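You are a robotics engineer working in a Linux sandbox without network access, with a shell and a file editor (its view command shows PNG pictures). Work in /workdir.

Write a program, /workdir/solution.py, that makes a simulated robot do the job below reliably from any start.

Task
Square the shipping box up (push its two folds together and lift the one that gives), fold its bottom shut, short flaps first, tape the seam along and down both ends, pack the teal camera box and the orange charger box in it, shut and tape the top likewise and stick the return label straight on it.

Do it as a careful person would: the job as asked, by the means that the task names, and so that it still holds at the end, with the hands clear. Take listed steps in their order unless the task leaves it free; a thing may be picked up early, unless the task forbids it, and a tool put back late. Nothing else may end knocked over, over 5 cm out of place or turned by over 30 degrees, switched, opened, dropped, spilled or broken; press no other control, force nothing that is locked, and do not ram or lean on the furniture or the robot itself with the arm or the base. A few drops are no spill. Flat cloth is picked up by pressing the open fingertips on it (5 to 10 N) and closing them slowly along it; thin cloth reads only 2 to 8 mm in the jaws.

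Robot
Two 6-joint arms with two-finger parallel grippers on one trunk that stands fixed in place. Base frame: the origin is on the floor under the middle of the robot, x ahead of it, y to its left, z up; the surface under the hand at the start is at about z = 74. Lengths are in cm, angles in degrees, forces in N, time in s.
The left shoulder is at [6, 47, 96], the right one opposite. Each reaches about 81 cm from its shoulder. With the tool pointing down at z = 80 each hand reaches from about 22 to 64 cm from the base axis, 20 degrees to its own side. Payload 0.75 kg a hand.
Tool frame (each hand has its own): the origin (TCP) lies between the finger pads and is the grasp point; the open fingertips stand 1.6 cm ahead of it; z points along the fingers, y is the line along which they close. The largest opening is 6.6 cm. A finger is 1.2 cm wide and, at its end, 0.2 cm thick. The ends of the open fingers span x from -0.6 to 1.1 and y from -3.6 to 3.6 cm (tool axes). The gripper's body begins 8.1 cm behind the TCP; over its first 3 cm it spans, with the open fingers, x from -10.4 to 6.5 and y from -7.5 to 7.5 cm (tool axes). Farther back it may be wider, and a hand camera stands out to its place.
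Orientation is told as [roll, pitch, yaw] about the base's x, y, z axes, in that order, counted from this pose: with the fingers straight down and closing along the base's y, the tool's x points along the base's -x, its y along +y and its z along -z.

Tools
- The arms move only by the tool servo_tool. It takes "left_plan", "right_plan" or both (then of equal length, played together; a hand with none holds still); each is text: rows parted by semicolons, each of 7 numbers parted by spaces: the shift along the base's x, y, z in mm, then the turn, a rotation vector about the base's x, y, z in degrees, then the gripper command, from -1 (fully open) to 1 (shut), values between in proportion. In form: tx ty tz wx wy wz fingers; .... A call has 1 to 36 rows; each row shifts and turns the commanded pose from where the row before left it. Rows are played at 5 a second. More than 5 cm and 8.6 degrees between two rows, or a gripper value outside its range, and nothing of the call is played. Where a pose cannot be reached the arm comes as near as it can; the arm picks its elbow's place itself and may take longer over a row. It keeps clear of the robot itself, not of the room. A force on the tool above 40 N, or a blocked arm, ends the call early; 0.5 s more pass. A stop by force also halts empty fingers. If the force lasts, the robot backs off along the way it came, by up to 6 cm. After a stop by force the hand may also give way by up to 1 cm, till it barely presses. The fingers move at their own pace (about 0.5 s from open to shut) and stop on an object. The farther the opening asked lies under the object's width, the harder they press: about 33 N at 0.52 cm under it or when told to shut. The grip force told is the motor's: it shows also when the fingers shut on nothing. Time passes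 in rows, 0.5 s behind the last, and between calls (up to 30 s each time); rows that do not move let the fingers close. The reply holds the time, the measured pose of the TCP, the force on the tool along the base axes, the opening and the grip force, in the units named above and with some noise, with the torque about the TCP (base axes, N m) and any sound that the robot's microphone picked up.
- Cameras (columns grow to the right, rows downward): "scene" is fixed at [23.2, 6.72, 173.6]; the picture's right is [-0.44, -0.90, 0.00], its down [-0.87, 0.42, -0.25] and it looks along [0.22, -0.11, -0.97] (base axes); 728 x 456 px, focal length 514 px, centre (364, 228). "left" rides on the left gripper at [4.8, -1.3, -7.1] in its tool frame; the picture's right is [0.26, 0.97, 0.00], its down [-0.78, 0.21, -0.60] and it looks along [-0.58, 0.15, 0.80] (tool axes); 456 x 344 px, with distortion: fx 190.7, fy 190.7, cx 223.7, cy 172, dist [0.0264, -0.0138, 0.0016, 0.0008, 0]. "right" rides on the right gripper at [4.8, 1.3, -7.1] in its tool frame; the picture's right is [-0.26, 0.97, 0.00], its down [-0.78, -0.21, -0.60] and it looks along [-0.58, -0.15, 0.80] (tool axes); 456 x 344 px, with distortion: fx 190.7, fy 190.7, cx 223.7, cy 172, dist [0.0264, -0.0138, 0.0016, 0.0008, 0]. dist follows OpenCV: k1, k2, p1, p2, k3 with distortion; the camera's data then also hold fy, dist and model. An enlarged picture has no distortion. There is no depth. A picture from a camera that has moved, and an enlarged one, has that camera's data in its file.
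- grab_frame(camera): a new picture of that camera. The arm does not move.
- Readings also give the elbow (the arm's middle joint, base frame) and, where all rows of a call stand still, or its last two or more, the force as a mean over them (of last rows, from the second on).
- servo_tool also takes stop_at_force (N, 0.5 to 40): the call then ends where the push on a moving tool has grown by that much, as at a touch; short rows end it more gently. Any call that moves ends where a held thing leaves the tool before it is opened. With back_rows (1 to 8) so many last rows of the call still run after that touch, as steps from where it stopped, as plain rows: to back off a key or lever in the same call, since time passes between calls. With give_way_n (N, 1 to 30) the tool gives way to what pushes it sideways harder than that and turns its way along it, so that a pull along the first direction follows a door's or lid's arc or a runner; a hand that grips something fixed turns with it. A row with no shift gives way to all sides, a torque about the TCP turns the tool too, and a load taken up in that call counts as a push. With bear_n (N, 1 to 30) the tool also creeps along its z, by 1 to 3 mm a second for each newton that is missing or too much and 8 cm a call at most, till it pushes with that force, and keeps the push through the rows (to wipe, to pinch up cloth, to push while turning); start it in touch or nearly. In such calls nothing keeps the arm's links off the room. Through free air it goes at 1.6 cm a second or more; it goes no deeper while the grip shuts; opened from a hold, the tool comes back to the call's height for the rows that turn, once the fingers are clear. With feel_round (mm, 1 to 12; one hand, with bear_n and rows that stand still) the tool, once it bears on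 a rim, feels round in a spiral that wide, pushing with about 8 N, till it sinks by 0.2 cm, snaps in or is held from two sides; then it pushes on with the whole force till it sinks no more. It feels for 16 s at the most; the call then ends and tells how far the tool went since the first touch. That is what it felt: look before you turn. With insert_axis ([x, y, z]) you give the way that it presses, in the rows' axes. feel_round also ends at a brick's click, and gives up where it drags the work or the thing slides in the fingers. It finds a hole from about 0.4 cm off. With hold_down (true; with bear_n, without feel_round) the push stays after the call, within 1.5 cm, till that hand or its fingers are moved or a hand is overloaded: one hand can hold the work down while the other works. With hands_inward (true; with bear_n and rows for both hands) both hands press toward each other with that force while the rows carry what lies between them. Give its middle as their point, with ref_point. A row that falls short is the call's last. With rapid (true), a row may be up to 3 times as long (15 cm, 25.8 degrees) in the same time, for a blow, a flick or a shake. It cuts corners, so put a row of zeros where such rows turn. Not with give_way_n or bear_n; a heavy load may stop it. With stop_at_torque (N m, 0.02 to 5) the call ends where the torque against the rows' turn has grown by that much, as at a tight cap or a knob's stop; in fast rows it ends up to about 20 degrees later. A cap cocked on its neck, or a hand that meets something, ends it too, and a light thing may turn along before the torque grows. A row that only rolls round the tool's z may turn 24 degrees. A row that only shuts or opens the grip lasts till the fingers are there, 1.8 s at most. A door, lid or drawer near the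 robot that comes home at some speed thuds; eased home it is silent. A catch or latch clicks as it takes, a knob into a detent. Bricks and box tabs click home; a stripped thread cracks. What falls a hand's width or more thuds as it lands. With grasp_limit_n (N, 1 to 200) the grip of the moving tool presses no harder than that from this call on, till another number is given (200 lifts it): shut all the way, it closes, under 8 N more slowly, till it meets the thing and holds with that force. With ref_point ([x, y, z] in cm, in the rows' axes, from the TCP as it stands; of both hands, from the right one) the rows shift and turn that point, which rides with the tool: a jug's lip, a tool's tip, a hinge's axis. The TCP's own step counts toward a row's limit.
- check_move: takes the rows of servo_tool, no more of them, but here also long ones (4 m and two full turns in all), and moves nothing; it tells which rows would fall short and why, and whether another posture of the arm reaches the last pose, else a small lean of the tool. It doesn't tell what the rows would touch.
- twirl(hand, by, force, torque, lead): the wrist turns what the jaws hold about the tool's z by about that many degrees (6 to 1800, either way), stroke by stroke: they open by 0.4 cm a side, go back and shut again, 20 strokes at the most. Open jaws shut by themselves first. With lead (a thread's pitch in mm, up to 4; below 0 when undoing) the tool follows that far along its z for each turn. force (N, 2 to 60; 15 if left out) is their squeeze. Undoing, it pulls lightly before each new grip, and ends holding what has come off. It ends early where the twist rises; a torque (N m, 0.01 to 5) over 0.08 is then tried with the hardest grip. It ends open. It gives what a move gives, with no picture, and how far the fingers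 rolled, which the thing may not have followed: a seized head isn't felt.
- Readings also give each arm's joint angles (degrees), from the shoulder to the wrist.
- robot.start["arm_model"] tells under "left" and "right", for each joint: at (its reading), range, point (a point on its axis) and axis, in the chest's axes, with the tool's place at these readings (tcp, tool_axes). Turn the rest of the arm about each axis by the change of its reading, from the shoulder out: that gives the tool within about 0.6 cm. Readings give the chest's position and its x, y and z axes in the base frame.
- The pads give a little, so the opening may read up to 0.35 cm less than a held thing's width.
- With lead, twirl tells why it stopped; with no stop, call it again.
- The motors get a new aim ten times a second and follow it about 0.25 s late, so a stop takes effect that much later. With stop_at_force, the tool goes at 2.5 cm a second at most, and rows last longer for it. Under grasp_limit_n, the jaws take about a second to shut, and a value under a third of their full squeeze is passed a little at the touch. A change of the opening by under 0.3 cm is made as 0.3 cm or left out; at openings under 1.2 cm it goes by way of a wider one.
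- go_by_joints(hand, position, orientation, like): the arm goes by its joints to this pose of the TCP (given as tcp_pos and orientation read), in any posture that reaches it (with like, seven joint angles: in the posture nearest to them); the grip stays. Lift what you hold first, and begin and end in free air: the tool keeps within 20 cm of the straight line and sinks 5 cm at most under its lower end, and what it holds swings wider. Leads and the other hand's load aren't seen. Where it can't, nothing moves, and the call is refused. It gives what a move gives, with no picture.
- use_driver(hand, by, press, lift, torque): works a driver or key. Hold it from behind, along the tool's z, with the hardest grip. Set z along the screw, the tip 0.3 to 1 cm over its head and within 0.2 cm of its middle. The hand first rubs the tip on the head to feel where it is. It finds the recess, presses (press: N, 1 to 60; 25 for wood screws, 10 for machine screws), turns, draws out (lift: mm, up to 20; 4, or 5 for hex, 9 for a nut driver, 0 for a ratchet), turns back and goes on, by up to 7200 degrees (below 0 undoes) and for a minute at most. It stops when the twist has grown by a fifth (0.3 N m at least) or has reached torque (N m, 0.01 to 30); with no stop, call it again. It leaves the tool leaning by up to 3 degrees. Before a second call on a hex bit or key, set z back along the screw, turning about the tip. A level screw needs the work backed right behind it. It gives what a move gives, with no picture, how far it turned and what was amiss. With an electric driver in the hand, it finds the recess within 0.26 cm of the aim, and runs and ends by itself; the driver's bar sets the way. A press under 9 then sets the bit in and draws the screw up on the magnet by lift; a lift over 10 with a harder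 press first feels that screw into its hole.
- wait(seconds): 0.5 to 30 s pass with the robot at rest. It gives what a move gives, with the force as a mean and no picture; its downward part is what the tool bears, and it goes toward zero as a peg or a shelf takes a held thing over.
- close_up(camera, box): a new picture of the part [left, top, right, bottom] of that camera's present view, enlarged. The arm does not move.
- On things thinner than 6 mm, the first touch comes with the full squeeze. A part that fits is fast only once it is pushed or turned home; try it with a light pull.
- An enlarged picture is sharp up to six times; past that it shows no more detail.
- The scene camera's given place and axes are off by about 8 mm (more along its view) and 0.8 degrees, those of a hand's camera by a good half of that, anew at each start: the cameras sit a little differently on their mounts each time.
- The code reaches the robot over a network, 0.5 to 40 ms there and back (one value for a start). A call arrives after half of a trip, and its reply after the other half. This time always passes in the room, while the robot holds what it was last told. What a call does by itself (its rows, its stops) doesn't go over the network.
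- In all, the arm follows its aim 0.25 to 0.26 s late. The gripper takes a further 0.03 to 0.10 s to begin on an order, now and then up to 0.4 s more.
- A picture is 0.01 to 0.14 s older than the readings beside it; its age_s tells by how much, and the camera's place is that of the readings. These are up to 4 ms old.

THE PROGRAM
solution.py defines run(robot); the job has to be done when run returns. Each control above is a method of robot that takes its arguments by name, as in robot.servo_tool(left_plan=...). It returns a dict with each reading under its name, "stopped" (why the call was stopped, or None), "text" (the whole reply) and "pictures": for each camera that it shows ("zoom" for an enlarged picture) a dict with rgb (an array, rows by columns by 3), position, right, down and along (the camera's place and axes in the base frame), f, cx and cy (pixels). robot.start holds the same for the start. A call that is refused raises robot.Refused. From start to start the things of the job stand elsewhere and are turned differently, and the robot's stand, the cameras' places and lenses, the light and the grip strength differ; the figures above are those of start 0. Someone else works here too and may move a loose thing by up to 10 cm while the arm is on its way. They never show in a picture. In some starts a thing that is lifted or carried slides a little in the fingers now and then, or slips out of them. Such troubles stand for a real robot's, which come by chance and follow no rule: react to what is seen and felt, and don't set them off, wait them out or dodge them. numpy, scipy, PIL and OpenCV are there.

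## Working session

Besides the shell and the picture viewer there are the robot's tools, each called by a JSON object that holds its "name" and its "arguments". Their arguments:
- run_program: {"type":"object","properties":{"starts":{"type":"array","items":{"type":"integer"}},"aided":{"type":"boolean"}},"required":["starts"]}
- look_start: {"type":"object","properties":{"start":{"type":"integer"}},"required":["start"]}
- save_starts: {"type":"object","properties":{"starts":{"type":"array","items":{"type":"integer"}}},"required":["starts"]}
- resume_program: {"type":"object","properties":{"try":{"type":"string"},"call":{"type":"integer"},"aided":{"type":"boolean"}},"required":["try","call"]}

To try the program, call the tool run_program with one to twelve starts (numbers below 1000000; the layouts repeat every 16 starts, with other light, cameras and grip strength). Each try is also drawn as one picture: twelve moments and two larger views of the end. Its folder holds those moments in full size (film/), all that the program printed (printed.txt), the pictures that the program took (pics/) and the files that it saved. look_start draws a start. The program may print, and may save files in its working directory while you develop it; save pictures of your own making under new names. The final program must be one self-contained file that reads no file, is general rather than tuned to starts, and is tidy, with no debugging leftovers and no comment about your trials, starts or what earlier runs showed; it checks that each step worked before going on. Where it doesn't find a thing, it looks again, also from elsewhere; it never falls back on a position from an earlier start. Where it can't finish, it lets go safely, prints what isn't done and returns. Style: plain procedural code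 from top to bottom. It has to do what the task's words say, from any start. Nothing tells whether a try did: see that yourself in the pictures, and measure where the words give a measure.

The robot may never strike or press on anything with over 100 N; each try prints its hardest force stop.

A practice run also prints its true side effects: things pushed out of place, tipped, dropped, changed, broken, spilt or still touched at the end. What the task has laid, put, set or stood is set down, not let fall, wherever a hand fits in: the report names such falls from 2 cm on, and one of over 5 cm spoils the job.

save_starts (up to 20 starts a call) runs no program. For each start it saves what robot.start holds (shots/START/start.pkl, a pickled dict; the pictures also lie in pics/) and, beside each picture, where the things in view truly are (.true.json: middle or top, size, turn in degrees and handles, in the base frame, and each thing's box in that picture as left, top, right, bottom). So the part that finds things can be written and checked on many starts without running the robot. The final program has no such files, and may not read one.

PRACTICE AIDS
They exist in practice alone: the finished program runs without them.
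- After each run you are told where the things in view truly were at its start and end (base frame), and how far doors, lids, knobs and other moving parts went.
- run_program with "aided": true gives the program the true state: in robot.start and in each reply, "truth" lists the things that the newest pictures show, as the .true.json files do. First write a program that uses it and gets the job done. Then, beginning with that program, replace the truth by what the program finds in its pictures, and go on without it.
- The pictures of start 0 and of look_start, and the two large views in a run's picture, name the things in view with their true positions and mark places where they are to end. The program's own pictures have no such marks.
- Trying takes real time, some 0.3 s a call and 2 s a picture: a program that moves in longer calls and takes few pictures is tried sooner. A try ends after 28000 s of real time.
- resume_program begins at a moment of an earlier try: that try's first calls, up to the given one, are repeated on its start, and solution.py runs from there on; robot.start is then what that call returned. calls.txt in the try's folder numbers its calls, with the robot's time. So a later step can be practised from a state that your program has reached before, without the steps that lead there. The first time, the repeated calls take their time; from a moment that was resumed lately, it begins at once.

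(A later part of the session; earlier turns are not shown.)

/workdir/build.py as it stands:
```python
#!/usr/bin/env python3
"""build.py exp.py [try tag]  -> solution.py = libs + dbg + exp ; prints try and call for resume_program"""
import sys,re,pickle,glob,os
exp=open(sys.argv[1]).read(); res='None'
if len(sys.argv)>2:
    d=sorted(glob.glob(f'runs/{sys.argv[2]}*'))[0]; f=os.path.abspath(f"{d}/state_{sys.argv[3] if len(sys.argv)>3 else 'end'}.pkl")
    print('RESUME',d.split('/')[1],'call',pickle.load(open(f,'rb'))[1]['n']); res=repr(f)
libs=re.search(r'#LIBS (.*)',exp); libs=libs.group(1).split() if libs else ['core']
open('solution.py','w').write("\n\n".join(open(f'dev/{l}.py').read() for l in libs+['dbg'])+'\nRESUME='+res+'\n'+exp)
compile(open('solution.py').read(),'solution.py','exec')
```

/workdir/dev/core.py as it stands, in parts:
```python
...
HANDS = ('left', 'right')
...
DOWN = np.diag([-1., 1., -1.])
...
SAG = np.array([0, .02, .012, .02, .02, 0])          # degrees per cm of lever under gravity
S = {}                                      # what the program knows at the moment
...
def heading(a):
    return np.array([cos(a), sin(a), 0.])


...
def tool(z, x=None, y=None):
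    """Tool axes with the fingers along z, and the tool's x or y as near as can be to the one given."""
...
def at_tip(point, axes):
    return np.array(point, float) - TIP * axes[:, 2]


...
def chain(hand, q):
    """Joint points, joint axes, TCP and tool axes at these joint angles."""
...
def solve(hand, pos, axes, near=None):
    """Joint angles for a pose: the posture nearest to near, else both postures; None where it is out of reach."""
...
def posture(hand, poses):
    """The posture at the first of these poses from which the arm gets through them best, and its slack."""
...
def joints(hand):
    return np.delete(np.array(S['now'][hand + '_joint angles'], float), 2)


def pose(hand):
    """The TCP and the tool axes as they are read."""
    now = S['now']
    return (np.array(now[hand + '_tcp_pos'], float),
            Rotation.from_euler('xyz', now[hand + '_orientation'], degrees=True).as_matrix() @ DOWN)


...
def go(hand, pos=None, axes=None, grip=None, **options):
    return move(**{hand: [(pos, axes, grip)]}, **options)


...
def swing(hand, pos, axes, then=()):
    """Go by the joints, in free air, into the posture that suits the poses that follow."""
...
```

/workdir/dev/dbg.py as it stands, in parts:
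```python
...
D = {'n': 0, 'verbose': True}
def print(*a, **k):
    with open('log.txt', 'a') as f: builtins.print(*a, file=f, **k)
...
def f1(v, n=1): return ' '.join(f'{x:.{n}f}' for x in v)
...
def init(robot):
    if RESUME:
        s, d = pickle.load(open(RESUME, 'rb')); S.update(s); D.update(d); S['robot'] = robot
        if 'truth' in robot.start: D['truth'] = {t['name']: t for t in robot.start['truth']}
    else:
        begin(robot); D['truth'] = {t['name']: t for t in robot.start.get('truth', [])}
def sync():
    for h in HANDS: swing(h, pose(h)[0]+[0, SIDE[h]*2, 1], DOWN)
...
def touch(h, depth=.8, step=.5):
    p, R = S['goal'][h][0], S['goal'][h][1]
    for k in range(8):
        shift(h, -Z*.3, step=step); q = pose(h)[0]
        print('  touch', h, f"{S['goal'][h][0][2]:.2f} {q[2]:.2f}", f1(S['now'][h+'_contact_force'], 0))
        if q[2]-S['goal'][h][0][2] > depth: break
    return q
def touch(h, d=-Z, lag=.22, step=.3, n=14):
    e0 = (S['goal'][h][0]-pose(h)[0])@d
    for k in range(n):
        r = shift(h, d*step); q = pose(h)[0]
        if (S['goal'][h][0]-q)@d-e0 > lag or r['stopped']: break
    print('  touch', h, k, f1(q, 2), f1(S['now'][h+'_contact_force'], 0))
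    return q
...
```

{"name": "run_program", "arguments": {"starts": [3,19], "aided": true}}

```text
start 3: the program ran to its end; ended at 59 s after 66 calls; force stops 0; side effects: parcel back is still touched; parcel back bottom is still touched; picture: runs/030_start3/film.png
truly, at the start (base frame, cm): shipping box middle [41.5, 0.0, 74.2], turned -70.0 degrees; teal camera box middle [47.2, 26.9, 76.1], turned -158.0 degrees; shipping box inside top [37.3, -1.5, 82.3], turned -70.0 degrees; orange charger box middle [33.0, 24.6, 75.7], turned 14.0 degrees; return label middle [61.4, 30.5, 81.5], turned -112.0 degrees; shipping box left bottom flap middle [32.3, -0.1, 74.8], turned to 0.0 degrees (shut 90.0, open 0.0); shipping box front bottom flap middle [32.9, -3.1, 74.2], turned to 0.0 degrees (shut 90.0, open 0.0); shipping box left wall middle [40.5, 2.8, 74.8], turned to 2.0 degrees (shut 90.0, open 0.0); shipping box back bottom flap middle [38.3, -18.2, 75.1], turned to 0.0 degrees (shut 90.0, open 0.0); shipping box back wall middle [46.9, -15.1, 75.1], turned to 178.0 degrees (shut 90.0, open 0.0); shipping box left top flap middle [48.7, 5.8, 74.8], turned to 0.0 degrees (shut 90.0, open 0.0); shipping box front top flap middle [50.1, 3.0, 74.2], turned to 0.0 degrees (shut 90.0, open 0.0); shipping box back top flap middle [55.5, -12.0, 75.1], turned to 0.0 degrees (shut 90.0, open 0.0); label feeder middle [63.8, 29.5, 77.7], turned -112.0 degrees
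truly, at the end (base frame, cm): shipping box middle [43.3, -0.8, 74.2], turned -65.0 degrees; teal camera box middle [47.2, 26.9, 76.1], turned -158.0 degrees; shipping box inside top [39.2, -2.6, 82.3], turned -65.0 degrees; orange charger box middle [33.0, 24.6, 75.7], turned 14.0 degrees; return label middle [61.4, 30.5, 81.5], turned -112.0 degrees; shipping box back bottom flap middle [41.6, -19.1, 75.1], turned to 0.3 degrees (shut 90.0, open 0.0); shipping box back wall middle [49.9, -15.3, 75.1], turned to 178.0 degrees (shut 90.0, open 0.0); shipping box front bottom flap middle [35.0, -4.6, 74.2], turned to 0.1 degrees (shut 90.0, open 0.0); shipping box left bottom flap middle [34.1, -1.7, 74.8], turned to 0.0 degrees (shut 90.0, open 0.0); shipping box left wall middle [42.0, 2.0, 74.8], turned to 2.0 degrees (shut 90.0, open 0.0); shipping box back top flap middle [58.3, -11.5, 75.1], turned to 0.0 degrees (shut 90.0, open 0.0); shipping box front top flap middle [51.6, 3.0, 74.2], turned to 0.0 degrees (shut 90.0, open 0.0); shipping box left top flap middle [50.0, 5.6, 74.8], turned to 0.0 degrees (shut 90.0, open 0.0); red tape gun middle [49.7, -45.2, 76.9], turned 17.0 degrees; shipping box leaflet middle [77.7, -13.2, 87.3], turned -90.0 degrees; label feeder middle [63.8, 29.5, 77.7], turned -112.0 degrees
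truly, parts that move: shipping box left bottom flap turns from 90 (shut) to 0 (open) degrees: 0 at the start, 0 to 0 on the way, 0 at the end; shipping box front bottom flap turns from 90 (shut) to 0 (open) degrees: 0 at the start, 0 to 0.1 on the way, 0.1 at the end; shipping box left wall turns from 90 (shut) to 0 (open) degrees: 2 at the start, 2 to 2 on the way, 2 at the end; shipping box back bottom flap turns from 90 (shut) to 0 (open) degrees: 0 at the start, 0 to 0.5 on the way, 0.3 at the end; shipping box back wall turns from 90 (shut) to 0 (open) degrees: 178 at the start, 178 to 178 on the way, 178 at the end; shipping box left top flap turns from 90 (shut) to 0 (open) degrees: 0 at the start, 0 to 0 on the way, 0 at the end; shipping box front top flap turns from 90 (shut) to 0 (open) degrees: 0 at the start, 0 to 0 on the way, 0 at the end; shipping box back top flap turns from 90 (shut) to 0 (open) degrees: 0 at the start, 0 to 0 on the way, 0 at the end

start 19: the program ran to its end; ended at 62 s after 69 calls; force stops 0; side effects: parcel back is still touched; parcel back bottom is still touched; picture: runs/030_start19/film.png
truly, at the start (base frame, cm): shipping box middle [41.5, 0.0, 74.2], turned -70.0 degrees; teal camera box middle [47.2, 26.9, 76.1], turned -158.0 degrees; shipping box inside top [37.3, -1.5, 82.3], turned -70.0 degrees; orange charger box middle [33.0, 24.6, 75.7], turned 14.0 degrees; return label middle [61.4, 30.5, 81.5], turned -112.0 degrees; shipping box left bottom flap middle [32.3, -0.1, 74.8], turned to 0.0 degrees (shut 90.0, open 0.0); label feeder middle [63.8, 29.5, 77.7], turned -112.0 degrees; shipping box front bottom flap middle [32.9, -3.1, 74.2], turned to 0.0 degrees (shut 90.0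, open 0.0); shipping box left wall middle [40.5, 2.8, 74.8], turned to 2.0 degrees (shut 90.0, open 0.0); shipping box left top flap middle [48.7, 5.8, 74.8], turned to 0.0 degrees (shut 90.0, open 0.0); shipping box back bottom flap middle [38.3, -18.2, 75.1], turned to 0.0 degrees (shut 90.0, open 0.0); shipping box front top flap middle [50.1, 3.0, 74.2], turned to 0.0 degrees (shut 90.0, open 0.0); shipping box back wall middle [46.9, -15.1, 75.1], turned to 178.0 degrees (shut 90.0, open 0.0); shipping box back top flap middle [55.5, -12.0, 75.1], turned to 0.0 degrees (shut 90.0, open 0.0)
truly, at the end (base frame, cm): shipping box middle [43.7, -0.9, 74.3], turned -66.0 degrees; teal camera box middle [47.2, 26.9, 76.1], turned -158.0 degrees; orange charger box middle [33.0, 24.6, 75.7], turned 14.0 degrees; return label middle [61.4, 30.5, 81.5], turned -112.0 degrees; shipping box back bottom flap middle [41.9, -19.2, 75.0], turned to 0.3 degrees (shut 90.0, open 0.0); shipping box back wall middle [50.3, -15.5, 75.1], turned to 178.0 degrees (shut 90.0, open 0.0); shipping box front bottom flap middle [35.4, -4.6, 74.3], turned to 0.1 degrees (shut 90.0, open 0.0); shipping box left bottom flap middle [34.5, -1.7, 74.9], turned to 0.0 degrees (shut 90.0, open 0.0); shipping box left wall middle [42.5, 1.9, 74.9], turned to 2.0 degrees (shut 90.0, open 0.0); shipping box back top flap middle [58.6, -11.7, 75.1], turned to 0.0 degrees (shut 90.0, open 0.0); shipping box front top flap middle [52.1, 2.9, 74.3], turned to -0.0 degrees (shut 90.0, open 0.0); shipping box left top flap middle [50.5, 5.5, 75.0], turned to 0.0 degrees (shut 90.0, open 0.0); red tape gun middle [49.7, -45.2, 76.9], turned 17.0 degrees; shipping box leaflet middle [77.7, -13.2, 87.3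], turned -90.0 degrees; label feeder middle [63.8, 29.5, 77.7], turned -112.0 degrees
truly, parts that move: shipping box left bottom flap turns from 90 (shut) to 0 (open) degrees: 0 at the start, 0 to 0 on the way, 0 at the end; shipping box front bottom flap turns from 90 (shut) to 0 (open) degrees: 0 at the start, 0 to 0.1 on the way, 0.1 at the end; shipping box left wall turns from 90 (shut) to 0 (open) degrees: 2 at the start, 2 to 2 on the way, 2 at the end; shipping box left top flap turns from 90 (shut) to 0 (open) degrees: 0 at the start, 0 to 0 on the way, 0 at the end; shipping box back bottom flap turns from 90 (shut) to 0 (open) degrees: 0 at the start, 0 to 0.4 on the way, 0.3 at the end; shipping box front top flap turns from 90 (shut) to 0 (open) degrees: 0 at the start, 0 to 0 on the way, -0 at the end; shipping box back wall turns from 90 (shut) to 0 (open) degrees: 178 at the start, 178 to 178 on the way, 178 at the end; shipping box back top flap turns from 90 (shut) to 0 (open) degrees: 0 at the start, 0 to 0 on the way, 0 at the end
```

```bash
cd /workdir; ./l 030 120
```

```text
== 030_start19
[12] press L p=41.4 0.9 77.0 e=0.5 -0.9 2.1 eR=-2 -1 1 F=-8 10 20 w=6.6
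  touch right 7 31.89 -19.03 74.98 -6 -9 20
off [-0.   -0.   -0.21]
[23] R p=35.0 -18.2 75.3 e=-0.2 -0.4 -0.0 eR=-0 0 -0 F=-11 -12 11 w=0.0
[24] T c=42.8 -0.4 74.2 yaw=-66 tilt=0 wK=178 wL=2
[25] R p=34.3 -18.1 76.2 e=-0.0 -0.1 -0.2 eR=-0 0 0 F=4 4 -10 w=0.0
[26] T c=42.8 -0.4 74.2 yaw=-66 tilt=0 wK=178 wL=2
[27] R p=34.4 -18.2 77.0 e=-0.2 -0.3 -0.3 eR=-1 0 -0 F=0 3 -9 w=0.0
[28] T c=42.8 -0.4 74.2 yaw=-66 tilt=0 wK=178 wL=2
[29] R p=34.9 -17.8 78.3 e=-0.0 0.0 -0.1 eR=-0 0 0 F=-0 0 -8 w=0.0
[30] T c=42.8 -0.5 74.2 yaw=-66 tilt=0 wK=178 wL=2
[31] R p=35.9 -17.4 79.8 e=0.1 0.0 -0.0 eR=-0 0 0 F=-1 0 -8 w=0.0
[32] T c=42.8 -0.5 74.2 yaw=-66 tilt=0 wK=178 wL=2
[33] R p=44.9 -14.1 81.0 e=0.1 0.1 0.3 eR=0 -0 0 F=-5 -4 4 w=0.0
[34] T c=42.8 -0.5 74.2 yaw=-66 tilt=0 wK=178 wL=2
[37] T c=42.2 0.0 74.2 yaw=-66 tilt=0 wK=178 wL=2
[45] press R p=42.3 -15.2 76.0 e=1.0 0.6 2.1 eR=2 -3 -0 F=-8 -9 24 w=0.0
[46] T c=42.2 0.3 74.4 yaw=-65 tilt=1 wK=178 wL=2
  touch left 4 33.89 11.37 75.92 -6 11 20
MARK pin 53 t= 49.6
[56] L p=35.9 8.6 75.9 e=0.1 1.3 -0.4 eR=1 1 1 F=-15 23 12 w=0.0
[56] R p=43.5 -16.4 76.0 e=2.2 -0.5 2.0 eR=2 -3 -2 F=-2 -9 19 w=0.0
[57] T c=43.6 -0.9 74.2 yaw=-65 tilt=0 wK=178 wL=2
[58] L p=35.8 8.4 76.6 e=-0.0 1.4 -1.4 eR=2 2 1 F=-4 9 -10 w=0.0
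[58] R p=43.5 -16.4 76.0 e=2.2 -0.6 2.0 eR=2 -3 -2 F=-2 -9 20 w=0.0
[59] T c=43.7 -0.9 74.5 yaw=-66 tilt=2 wK=178 wL=2
[60] L p=35.9 6.8 79.7 e=-0.1 0.0 -0.3 eR=0 0 -0 F=1 -2 -8 w=0.0
[60] R p=43.5 -16.4 76.0 e=2.2 -0.5 2.0 eR=2 -3 -2 F=-1 -8 19 w=0.0
[61] T c=43.7 -0.9 74.3 yaw=-66 tilt=1 wK=178 wL=2
[62] L p=36.3 6.1 82.3 e=0.0 0.0 -0.3 eR=0 0 -0 F=-0 -0 -8 w=0.0
[62] R p=43.5 -16.4 76.0 e=2.2 -0.5 2.0 eR=2 -3 -2 F=-1 -7 19 w=0.0
[63] T c=43.7 -0.9 74.3 yaw=-66 tilt=1 wK=178 wL=2
[64] L p=36.8 4.9 85.3 e=-0.1 0.1 -0.4 eR=0 0 -0 F=1 -1 -7 w=0.0
[64] R p=43.5 -16.4 76.0 e=2.2 -0.5 2.0 eR=2 -3 -2 F=-2 -7 18 w=0.0
[65] T c=43.7 -0.9 74.3 yaw=-66 tilt=1 wK=178 wL=2
[66] L p=38.2 2.0 90.0 e=-0.0 0.0 0.3 eR=-0 -0 -0 F=-7 10 0 w=0.0
[66] R p=43.5 -16.3 76.0 e=2.2 -0.5 2.0 eR=2 -3 -2 F=-2 -6 18 w=0.0
[67] T c=43.7 -0.9 74.3 yaw=-66 tilt=0 wK=178 wL=2
[68] L p=39.9 -1.7 93.2 e=-0.1 -0.0 0.3 eR=-0 -0 -0 F=-9 12 -2 w=0.0
[68] R p=43.5 -16.3 76.0 e=2.2 -0.5 2.1 eR=2 -3 -2 F=-1 -6 18 w=0.0
[69] T c=43.7 -0.9 74.3 yaw=-66 tilt=0 wK=178 wL=2
MARK end 69 t= 62.1
== 030_start3
[13] press L p=41.5 0.7 77.1 e=0.6 -1.0 2.5 eR=-2 -1 1 F=-9 12 23 w=6.6
  touch right 3 31.57 -18.90 75.89 -3 -5 5
off [0.  0.  0.5]
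[20] R p=34.8 -18.1 76.3 e=-0.1 -0.4 0.1 eR=-0 0 -0 F=-11 -13 11 w=0.0
[21] T c=42.8 -0.7 74.2 yaw=-67 tilt=0 bK=0 wK=178 wL=2
[22] R p=34.5 -18.1 77.1 e=-0.1 -0.2 -0.3 eR=-0 0 0 F=6 6 -8 w=0.0
[23] T c=42.9 -0.7 74.2 yaw=-67 tilt=0 wK=178 wL=2
[24] R p=34.8 -17.9 78.1 e=-0.0 -0.0 -0.1 eR=-0 0 0 F=-0 -1 -7 w=0.0
[25] T c=42.9 -0.7 74.2 yaw=-67 tilt=0 wK=178 wL=2
[26] R p=35.1 -17.7 79.1 e=-0.0 -0.0 -0.1 eR=-0 0 0 F=1 0 -7 w=0.0
[27] T c=42.9 -0.7 74.2 yaw=-67 tilt=0 wK=178 wL=2
[28] R p=36.1 -17.5 80.6 e=0.0 -0.1 -0.1 eR=-0 0 0 F=1 -0 -8 w=0.0
[29] T c=42.9 -0.7 74.2 yaw=-67 tilt=0 wK=178 wL=2
[30] R p=45.1 -14.0 81.9 e=0.0 0.1 0.3 eR=0 -0 0 F=-6 -6 3 w=0.0
[31] T c=42.9 -0.7 74.2 yaw=-67 tilt=0 wK=178 wL=2
[34] T c=42.4 -0.3 74.2 yaw=-67 tilt=0 wK=178 wL=2
[42] press R p=42.3 -15.4 76.0 e=1.1 0.6 2.1 eR=2 -2 -1 F=-9 -10 24 w=0.0
[43] T c=42.3 0.0 74.3 yaw=-65 tilt=1 wK=178 wL=2
  touch left 4 33.79 11.10 75.94 -10 15 21
MARK pin 50 t= 46.7
[53] L p=35.8 8.0 76.4 e=0.1 0.9 0.1 eR=1 1 0 F=-16 24 16 w=0.0
[53] R p=43.2 -16.2 76.0 e=2.0 -0.2 2.0 eR=2 -3 -2 F=-1 -7 19 w=0.0
[54] T c=43.2 -0.8 74.2 yaw=-65 tilt=0 wK=178 wL=2
[55] L p=35.8 6.8 77.7 e=-0.1 -0.0 -0.3 eR=0 0 -0 F=-0 -1 -8 w=0.0
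[55] R p=43.2 -16.2 76.0 e=2.0 -0.2 2.1 eR=2 -3 -2 F=-2 -8 20 w=0.0
[56] T c=43.3 -0.8 74.2 yaw=-65 tilt=0 wK=178 wL=2
[57] L p=35.9 6.7 79.6 e=-0.1 0.1 -0.4 eR=0 0 -0 F=-1 0 -8 w=0.0
[57] R p=43.2 -16.2 76.0 e=2.0 -0.2 2.1 eR=2 -3 -2 F=-2 -6 20 w=0.0
[58] T c=43.3 -0.8 74.2 yaw=-65 tilt=0 wK=178 wL=2
[59] L p=36.2 5.9 82.2 e=-0.1 -0.0 -0.4 eR=0 0 -0 F=0 0 -8 w=0.0
[59] R p=43.2 -16.2 76.0 e=2.0 -0.2 2.1 eR=2 -3 -2 F=-2 -6 18 w=0.0
[60] T c=43.3 -0.8 74.2 yaw=-65 tilt=0 wK=178 wL=2
[61] L p=36.8 4.6 85.4 e=-0.1 -0.0 -0.3 eR=0 0 -0 F=0 0 -7 w=0.0
[61] R p=43.2 -16.2 76.0 e=2.0 -0.2 2.1 eR=2 -3 -2 F=-2 -6 19 w=0.0
[62] T c=43.3 -0.8 74.2 yaw=-65 tilt=0 wK=178 wL=2
[63] L p=38.2 1.7 90.0 e=-0.0 -0.0 0.3 eR=-0 -0 -0 F=-8 10 -0 w=0.0
[63] R p=43.2 -16.1 76.0 e=2.0 -0.2 2.1 eR=2 -3 -2 F=-2 -7 18 w=0.0
[64] T c=43.3 -0.8 74.2 yaw=-65 tilt=0 wK=178 wL=2
[65] L p=39.9 -1.9 93.1 e=-0.0 0.0 0.3 eR=-0 -0 -0 F=-8 12 -2 w=0.0
[65] R p=43.2 -16.1 76.0 e=2.0 -0.1 2.1 eR=2 -3 -2 F=-1 -5 19 w=0.0
[66] T c=43.3 -0.8 74.2 yaw=-65 tilt=0 wK=178 wL=2
MARK end 66 t= 58.9
```

```bash
cd /workdir; cat > dev/t_stiff.py <<'E'
import json,glob,numpy as np,pickle
exec(open('dev/core.py').read())
np.set_printoptions(precision=3,suppress=True,linewidth=150)
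rows=[]
for f in sorted(glob.glob('runs/0[2-9]*/data.jsonl')):
    st=int(f.split('start')[1].split('/')[0]); s=pickle.load(open(f'shots/{st%16}/start.pkl','rb'))
    for l in open(f):
        d=json.loads(l); r=d['r']
        if r['stopped'] or d['name']!='servo_tool' or d['kw']: continue
        S['now']=r; S['shoulder']={h:np.array(r.get('chest position',s['chest position']))+s['arm_model'][h]['point'][1] for h in HANDS}
        for h in HANDS:
            q=joints(h); qa=solve(h,np.array(d['aim'][h][0]),np.array(d['aim'][h][1]),q); q2=solve(h,*pose(h),q)
            if qa is None or q2 is None or abs(q[4])<15: continue
            P,A,t,m=chain(h,q2); J=np.cross(A,t-P)/100
            tau=J@np.array(r[h+'_contact_force'])+A@np.array(r[h+'_wrist_torque'])
            rows.append((st,qa-q2,tau,-J[:,2]*100,q2))
print(len(rows))
for st in sorted({r[0] for r in rows}):
  R=[r for r in rows if r[0]==st]; print('start',st,len(R))
  dq=np.array([r[1] for r in R]); tau=np.array([r[2] for r in R]); lev=np.array([r[3] for r in R])
  for j in range(6):
    ok=np.abs(dq[:,j])<12
    for it in range(4):
        A=np.c_[-tau[:,j],-lev[:,j],np.ones(len(R))]; k=np.linalg.lstsq(A[ok],dq[ok,j],rcond=None)[0]; e=A@k-dq[:,j]; ok=np.abs(e)<2.5*e[ok].std()
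    print(' ',j,'deg/Nm %.3f sag %.4f c %.2f rms %.3f n %d tau range %.2f'%(*k,e[ok].std(),ok.sum(),np.abs(tau[ok,j]).max()))
E
python3 dev/t_stiff.py
```

```text
543
start 3 422
  0 deg/Nm 0.204 sag 0.0000 c 0.02 rms 0.171 n 378 tau range 1.90
  1 deg/Nm 0.241 sag 0.0278 c 0.63 rms 0.240 n 359 tau range 10.15
  2 deg/Nm 0.183 sag 0.0010 c -0.33 rms 0.158 n 378 tau range 7.37
  3 deg/Nm 0.516 sag 0.0493 c -0.11 rms 0.273 n 399 tau range 3.05
  4 deg/Nm 0.078 sag 0.0141 c 0.01 rms 0.301 n 409 tau range 3.99
  5 deg/Nm 3.318 sag 0.0000 c 0.00 rms 0.600 n 418 tau range 0.37
start 11 31
  0 deg/Nm -0.009 sag 0.0000 c 0.13 rms 0.066 n 29 tau range 0.37
  1 deg/Nm 0.265 sag 0.2507 c 8.63 rms 0.200 n 27 tau range 2.87
  2 deg/Nm 0.224 sag 0.0148 c 0.40 rms 0.111 n 29 tau range 3.44
  3 deg/Nm -0.627 sag -0.0811 c -0.44 rms 0.139 n 29 tau range 0.20
  4 deg/Nm -0.304 sag -0.0843 c -0.46 rms 0.212 n 29 tau range 1.50
  5 deg/Nm -0.124 sag 0.0000 c 0.26 rms 0.168 n 29 tau range 0.11
start 19 90
  0 deg/Nm 0.616 sag 0.0000 c 0.09 rms 0.284 n 90 tau range 2.93
  1 deg/Nm 0.260 sag 0.0343 c 0.84 rms 0.164 n 86 tau range 9.24
  2 deg/Nm 0.161 sag 0.0063 c -0.25 rms 0.168 n 88 tau range 8.22
  3 deg/Nm 0.759 sag -0.0013 c 0.12 rms 0.430 n 90 tau range 0.82
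  4 deg/Nm 0.380 sag 0.0092 c 0.11 rms 0.174 n 87 tau range 3.86
  5 deg/Nm 3.685 sag 0.0000 c 0.05 rms 0.610 n 90 tau range 0.50
```

```bash
cd /workdir; cat >> dev/t_stiff.py <<'E'
import cv2
im=np.full((300,1380,3),255,'u1')
dq=np.array([r[1] for r in rows]); tau=np.array([r[2] for r in rows]); lev=np.array([r[3] for r in rows])
for j in range(6):
    y=dq[:,j]+SAG[j]*lev[:,j]; x=-tau[:,j]; sx=110/np.abs(x).max(); sy=140/np.percentile(np.abs(y),99.5)
    cv2.line(im,(j*230,150),(j*230+228,150),(0,0,0)); cv2.line(im,(j*230+115,0),(j*230+115,300),(0,0,0))
    for a,b in zip(x,y): cv2.circle(im,(int(j*230+115+a*sx),int(150-b*sy)),1,(255,0,0),-1)
    cv2.putText(im,'%d x%.2f y%.2f'%(j,110/sx,140/sy),(j*230,12),0,.45,(0,0,255))
cv2.imwrite('pics/m.png',im)
E
python3 dev/t_stiff.py >/dev/null
```

```text
(no output)
```

View /workdir/pics/m.png

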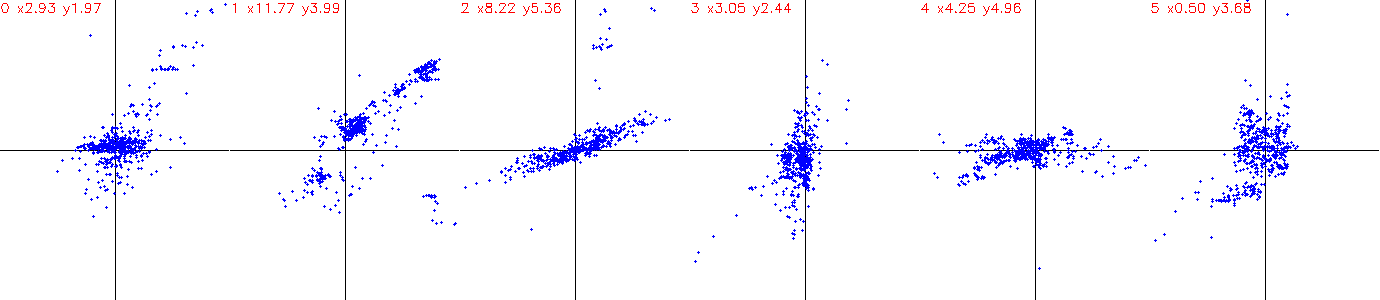

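```bash
cd /workdir; cat > dev/e14.py <<'E'
def exp(robot):
    init(robot); sync()
    go('right',np.array([30,-30,105.]),DOWN)
    for tip,z in (([38,42,74],-Z),([44,12.5,74],[.35,-.3,-1]),([40,44,74],[.0,-.6,-1]),([40,44,74],[.3,.5,-1])):
        tip=np.array(tip,float); R=max((tool(z,x=heading(a)) for a in range(0,360,30)),key=lambda R:min(15,posture('left',[(at_tip(tip,R),R)])[1])-abs(R[2,1])*10)
        swing('left',at_tip(tip+Z*12,R),R); go('left',at_tip(tip+Z*1.5,R),R,1)
        q=touch('left',lag=.4,n=10)
        for d in ([0,0,-.7],[0,0,-1.2],[0,0,-1.6],[.6,0,-1.6],[-.6,0,-1.6],[-1.2,0,-1.6],[0,1,-1.6],[0,2,-1.6],[0,-1,-1.6],[0,-2,-1.6],[0,0,-1]):
            r=go('left',q+d,step=.5); print('CAL',D['n'],f1(pose('left')[0]-q),f1(r['left_contact_force'],0))
        go('left',at_tip(tip+Z*14,R))
E
python3 build.py dev/e14.py; python3 dry.py 3 | grep -v CAL
```

```text
dry t= 97
```

{"name": "run_program", "arguments": {"starts": [3]}}

```text
start 3: the program ran to its end; ended at 100 s after 82 calls; force stops 24, the hardest at 54 N; side effects: none; picture: runs/031_start3/film.png
truly, at the start (base frame, cm): shipping box middle [41.5, 0.0, 74.2], turned -70.0 degrees; teal camera box middle [47.2, 26.9, 76.1], turned -158.0 degrees; shipping box inside top [37.3, -1.5, 82.3], turned -70.0 degrees; orange charger box middle [33.0, 24.6, 75.7], turned 14.0 degrees; return label middle [61.4, 30.5, 81.5], turned -112.0 degrees; shipping box left bottom flap middle [32.3, -0.1, 74.8], turned to 0.0 degrees (shut 90.0, open 0.0); shipping box front bottom flap middle [32.9, -3.1, 74.2], turned to 0.0 degrees (shut 90.0, open 0.0); shipping box left wall middle [40.5, 2.8, 74.8], turned to 2.0 degrees (shut 90.0, open 0.0); shipping box back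 bottom flap middle [38.3, -18.2, 75.1], turned to 0.0 degrees (shut 90.0, open 0.0); shipping box back wall middle [46.9, -15.1, 75.1], turned to 178.0 degrees (shut 90.0, open 0.0); shipping box left top flap middle [48.7, 5.8, 74.8], turned to 0.0 degrees (shut 90.0, open 0.0); shipping box front top flap middle [50.1, 3.0, 74.2], turned to 0.0 degrees (shut 90.0, open 0.0); shipping box back top flap middle [55.5, -12.0, 75.1], turned to 0.0 degrees (shut 90.0, open 0.0); label feeder middle [63.8, 29.5, 77.7], turned -112.0 degrees
truly, at the end (base frame, cm): shipping box middle [42.5, -1.9, 74.2], turned -74.0 degrees; teal camera box middle [47.2, 26.9, 76.1], turned -158.0 degrees; shipping box inside top [38.2, -3.1, 82.3], turned -74.0 degrees; orange charger box middle [33.0, 24.6, 75.7], turned 14.0 degrees; return label middle [61.4, 30.5, 81.5], turned -112.0 degrees; label feeder middle [63.8, 29.5, 77.7], turned -112.0 degrees; shipping box back bottom flap middle [38.0, -19.8, 75.1], turned to 0.0 degrees (shut 90.0, open 0.0); shipping box back wall middle [46.8, -17.3, 75.1], turned to 178.0 degrees (shut 90.0, open 0.0); red tape gun middle [49.7, -45.2, 76.9], turned 17.0 degrees; shipping box front bottom flap middle [33.7, -4.4, 74.2], turned to 0.0 degrees (shut 90.0, open 0.0); shipping box back top flap middle [55.6, -14.9, 75.1], turned to 0.0 degrees (shut 90.0, open 0.0); shipping box left bottom flap middle [33.3, -1.4, 74.8], turned to 0.0 degrees (shut 90.0, open 0.0); shipping box left top flap middle [50.1, 3.3, 74.8], turned to 0.3 degrees (shut 90.0, open 0.0); shipping box left wall middle [41.7, 1.0, 74.8], turned to 2.0 degrees (shut 90.0, open 0.0)
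truly, parts that move: shipping box left bottom flap turns from 90 (shut) to 0 (open) degrees: 0 at the start, 0 to 0 on the way, 0 at the end; shipping box front bottom flap turns from 90 (shut) to 0 (open) degrees: 0 at the start, 0 to 0 on the way, 0 at the end; shipping box left wall turns from 90 (shut) to 0 (open) degrees: 2 at the start, 2 to 2 on the way, 2 at the end; shipping box back bottom flap turns from 90 (shut) to 0 (open) degrees: 0 at the start, 0 to 0 on the way, 0 at the end; shipping box back wall turns from 90 (shut) to 0 (open) degrees: 178 at the start, 178 to 178 on the way, 178 at the end; shipping box left top flap turns from 90 (shut) to 0 (open) degrees: 0 at the start, 0 to 0.3 on the way, 0.3 at the end; shipping box front top flap turns from 90 (shut) to 0 (open) degrees: 0 at the start, 0 to 0.1 on the way, -0 at the end; shipping box back top flap turns from 90 (shut) to 0 (open) degrees: 0 at the start, 0 to 0 on the way, 0 at the end
```

```bash
cd /workdir; grep -v '>>' runs/031_start3/log.txt | tr '\n' '|' | cut -c1-1800; cat > dev/t_stiff.py <<'E'
import json,glob,numpy as np,pickle,re
exec(open('dev/core.py').read())
np.set_printoptions(precision=2,suppress=True,linewidth=150)
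s=pickle.load(open('shots/3/start.pkl','rb')); S['shoulder']={h:np.array(s['chest position'])+s['arm_model'][h]['point'][1] for h in HANDS}
print()
for l in open('runs/031_start3/data.jsonl'):
    d=json.loads(l); r=d['r']; h='left'
    if r['stopped'] or d['name']!='servo_tool' or r['left_contact_force'][2]<14: continue
    S['now']=r; q=joints(h); qa=solve(h,np.array(d['aim'][h][0]),np.array(d['aim'][h][1]),q); q2=solve(h,*pose(h),q)
    P,A,t,m=chain(h,q2); J=np.cross(A,t-P)/100; F=np.array(r[h+'_contact_force'])
    print(d['n'],'q4 %.0f'%q[4],'dq',q2-qa+SAG*J[:,2]*100,'JF',J@F,'AT',A@np.array(r[h+'_wrist_torque']))
E
python3 dev/t_stiff.py
```

```text
  touch left 6 37.92 42.02 75.56 -4 1 27|CAL 13 0.0 0.0 -0.0 -5 1 35|CAL 14 0.1 -0.1 -0.0 -8 2 23|CAL 15 0.1 -0.1 0.0 -2 0 6|CAL 16 0.1 -0.1 0.0 1 -1 5|CAL 17 0.1 -0.1 0.0 -4 0 4|CAL 18 -0.0 -0.1 0.0 -3 2 5|CAL 19 -0.0 -0.1 0.0 -6 0 5|CAL 20 0.1 0.0 0.0 -1 1 6|CAL 21 0.2 -0.1 0.0 -1 0 6|CAL 22 0.7 -0.5 0.1 0 -1 1|CAL 23 0.7 -0.4 0.0 -1 -2 27|  touch left 4 43.75 12.79 76.14 -6 6 12|CAL 32 0.3 -0.2 -0.0 -10 8 8|CAL 33 0.6 -0.4 -0.0 -8 8 14|CAL 34 0.7 -0.5 -0.1 -9 7 18|CAL 35 1.0 -0.8 -0.1 -11 9 17|CAL 36 0.5 -0.3 -0.3 11 -8 3|CAL 37 0.1 -0.1 -0.3 12 -8 1|CAL 38 0.1 -0.1 -0.3 -8 5 11|CAL 39 0.0 0.4 -0.3 8 -12 3|CAL 40 0.2 0.0 -0.3 3 -3 0|CAL 41 1.1 -2.3 0.2 -7 11 11|CAL 42 0.2 -0.4 -0.3 9 -9 -6|  touch left 4 39.77 44.75 75.96 -16 1 28|CAL 51 -0.0 0.0 0.0 -4 5 25|CAL 52 -0.1 0.0 0.0 -0 1 5|CAL 53 -0.0 0.0 0.0 -0 1 5|CAL 54 0.1 0.0 0.0 1 2 6|CAL 55 0.0 0.1 0.0 -7 3 34|CAL 56 0.0 0.1 0.0 4 1 22|CAL 57 0.1 0.1 0.1 3 3 5|CAL 58 0.3 0.6 0.0 1 3 5|CAL 59 0.5 0.6 0.1 1 1 0|CAL 60 0.5 0.6 0.1 -5 -2 4|CAL 61 0.6 0.5 0.0 -0 8 22|  touch left 5 39.55 43.37 75.61 -16 3 26|CAL 71 0.0 0.0 -0.0 -15 -1 31|CAL 72 0.2 -0.1 0.0 3 -1 0|CAL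 73 0.4 -0.2 0.0 -1 -1 4|CAL 74 0.8 -0.3 0.1 1 -0 1|CAL 75 0.6 -0.2 0.0 1 -2 29|CAL 76 0.6 -0.2 0.0 13 -3 15|CAL 77 0.7 -0.2 0.0 -2 -2 6|CAL 78 0.6 -0.2 0.0 -4 2 4|CAL 79 0.7 -0.2 0.0 -0 -2 2|CAL 80 0.7 -0.4 -0.0 -2 -1 4|CAL 81 0.7 -0.3 -0.0 1 -1 17|

11 q4 30 dq [ 0.01 -1.06 -0.22  0.    0.6   0.01] JF [ 0.19 -5.28 -1.14  0.06  0.75 -0.  ] AT [-0.06  0.38  0.38  0.07  0.38  0.06]
12 q4 30 dq [ 0.03 -1.6  -0.11 -0.12  1.01  0.13] JF [-0.16 -7.8  -2.05 -0.05  0.9   0.  ] AT [-0.07  0.46  0.46  0.1   0.46  0.07]
13 q4 30 dq [ 0.05 -1.76 -0.32 -0.09  1.14  0.13] JF [ -0.01 -10.4   -3.12  -0.01   0.97  -0.  ] AT [-0.05  0.48  0.48  0.08  0.48  0.05]
23 q4 19 dq [ 0.59 -2.09 -0.97  0.26  0.98  0.2 ] JF [ 0.88 -8.86 -4.22  0.2  -0.6  -0.  ] AT [ 0.03  0.44  0.44 -0.04  0.44 -0.03]
33 q4 16 dq [ 0.11 -1.48 -0.15  0.12  0.47  0.1 ] JF [-0.2  -5.04  0.63 -0.02  0.87  0.  ] AT [-0.06  0.26  0.26  0.1   0.26  0.09]
34 q4 15 dq [ 0.17 -1.87 -0.13 -0.48  0.26  0.69] JF [ 0.22 -7.26 -0.8   0.01  0.36 -0.  ] AT [-0.02  0.28  0.28  0.07  0.28  0.05]
35 q4 16 dq [ 0.52 -1.94  0.12 -0.49 -0.52  0.66] JF [ 0.36 -5.98  0.72  0.04  0.99 -0.  ] AT [ 0.07 -0.33 -0.33 -0.05 -0.33 -0.06]
49 q4 47 dq [-0.04 -0.92  0.43 -0.73  1.13  0.85] JF [ 0.59 -3.24  3.74 -0.56  3.46  0.  ] AT [-0.02 -0.09 -0.09 -0.12 -0.23  0.01]
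50 q4 48 dq [-0.15 -1.34  0.63 -0.82  1.58  1.11] JF [ 0.1  -5.95  3.24 -0.44  4.25 -0.  ] AT [ 0.05  0.21  0.21 -0.14  0.06  0.09]
51 q4 47 dq [-0.46 -1.42 -0.29 -0.24  1.36  0.26] JF [-1.47 -7.54 -2.05  0.48  1.83  0.  ] AT [ 0.18  0.26  0.26 -0.2   0.2  -0.01]
55 q4 48 dq [-0.11 -3.13 -0.3   0.18  1.29  0.59] JF [-0.93 -9.85 -1.59  0.73  3.35 -0.  ] AT [ 0.24  0.36  0.36 -0.18  0.37 -0.01]
56 q4 47 dq [ 0.14 -2.02 -0.96  0.59  0.98  0.61] JF [-0.57 -7.98 -4.64  1.55  1.17  0.  ] AT [ 0.26  0.23  0.23 -0.17  0.33 -0.1 ]
61 q4 46 dq [-1.19 -1.86 -0.86 -0.13  1.23 -0.13] JF [-2.71 -7.55 -3.57  0.77  0.95  0.  ] AT [ 0.23  0.25  0.25 -0.18  0.27 -0.04]
69 q4 -36 dq [ 0.1  -0.89  0.5   0.58 -0.76 -0.35] JF [-0.1  -3.38  1.84  0.31 -1.94 -0.  ] AT [-0.01  0.12  0.12  0.05  0.01 -0.05]
70 q4 -36 dq [ 0.19 -1.35  0.6   0.93 -1.14 -1.13] JF [-0.56 -5.11  3.57  0.58 -3.4   0.  ] AT [-0.04  0.04  0.04  0.18  0.25  0.04]
71 q4 -36 dq [ 0.54 -1.58  0.39  0.87 -1.34 -0.97] JF [ 0.78 -7.22  1.86  0.37 -3.    0.  ] AT [-0.12  0.28  0.28  0.23  0.05 -0.02]
75 q4 -36 dq [-0.11 -2.76 -0.94 -0.93 -1.4   0.12] JF [ 0.57 -9.95 -4.85 -1.35 -2.28 -0.  ] AT [-0.24  0.17  0.17  0.13 -0.35  0.07]
76 q4 -35 dq [-0.8  -1.7  -1.65 -1.09 -0.93 -0.36] JF [ 0.37 -7.49 -7.9  -2.05 -0.67 -0.  ] AT [-0.22  0.01  0.01  0.06 -0.43  0.12]
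81 q4 -39 dq [ 0.17 -1.8  -0.61 -0.69 -0.98  0.78] JF [ 0.4  -5.86 -2.86 -0.82 -1.88 -0.  ] AT [-0.02 -0.03 -0.03  0.09  0.23  0.08]
```

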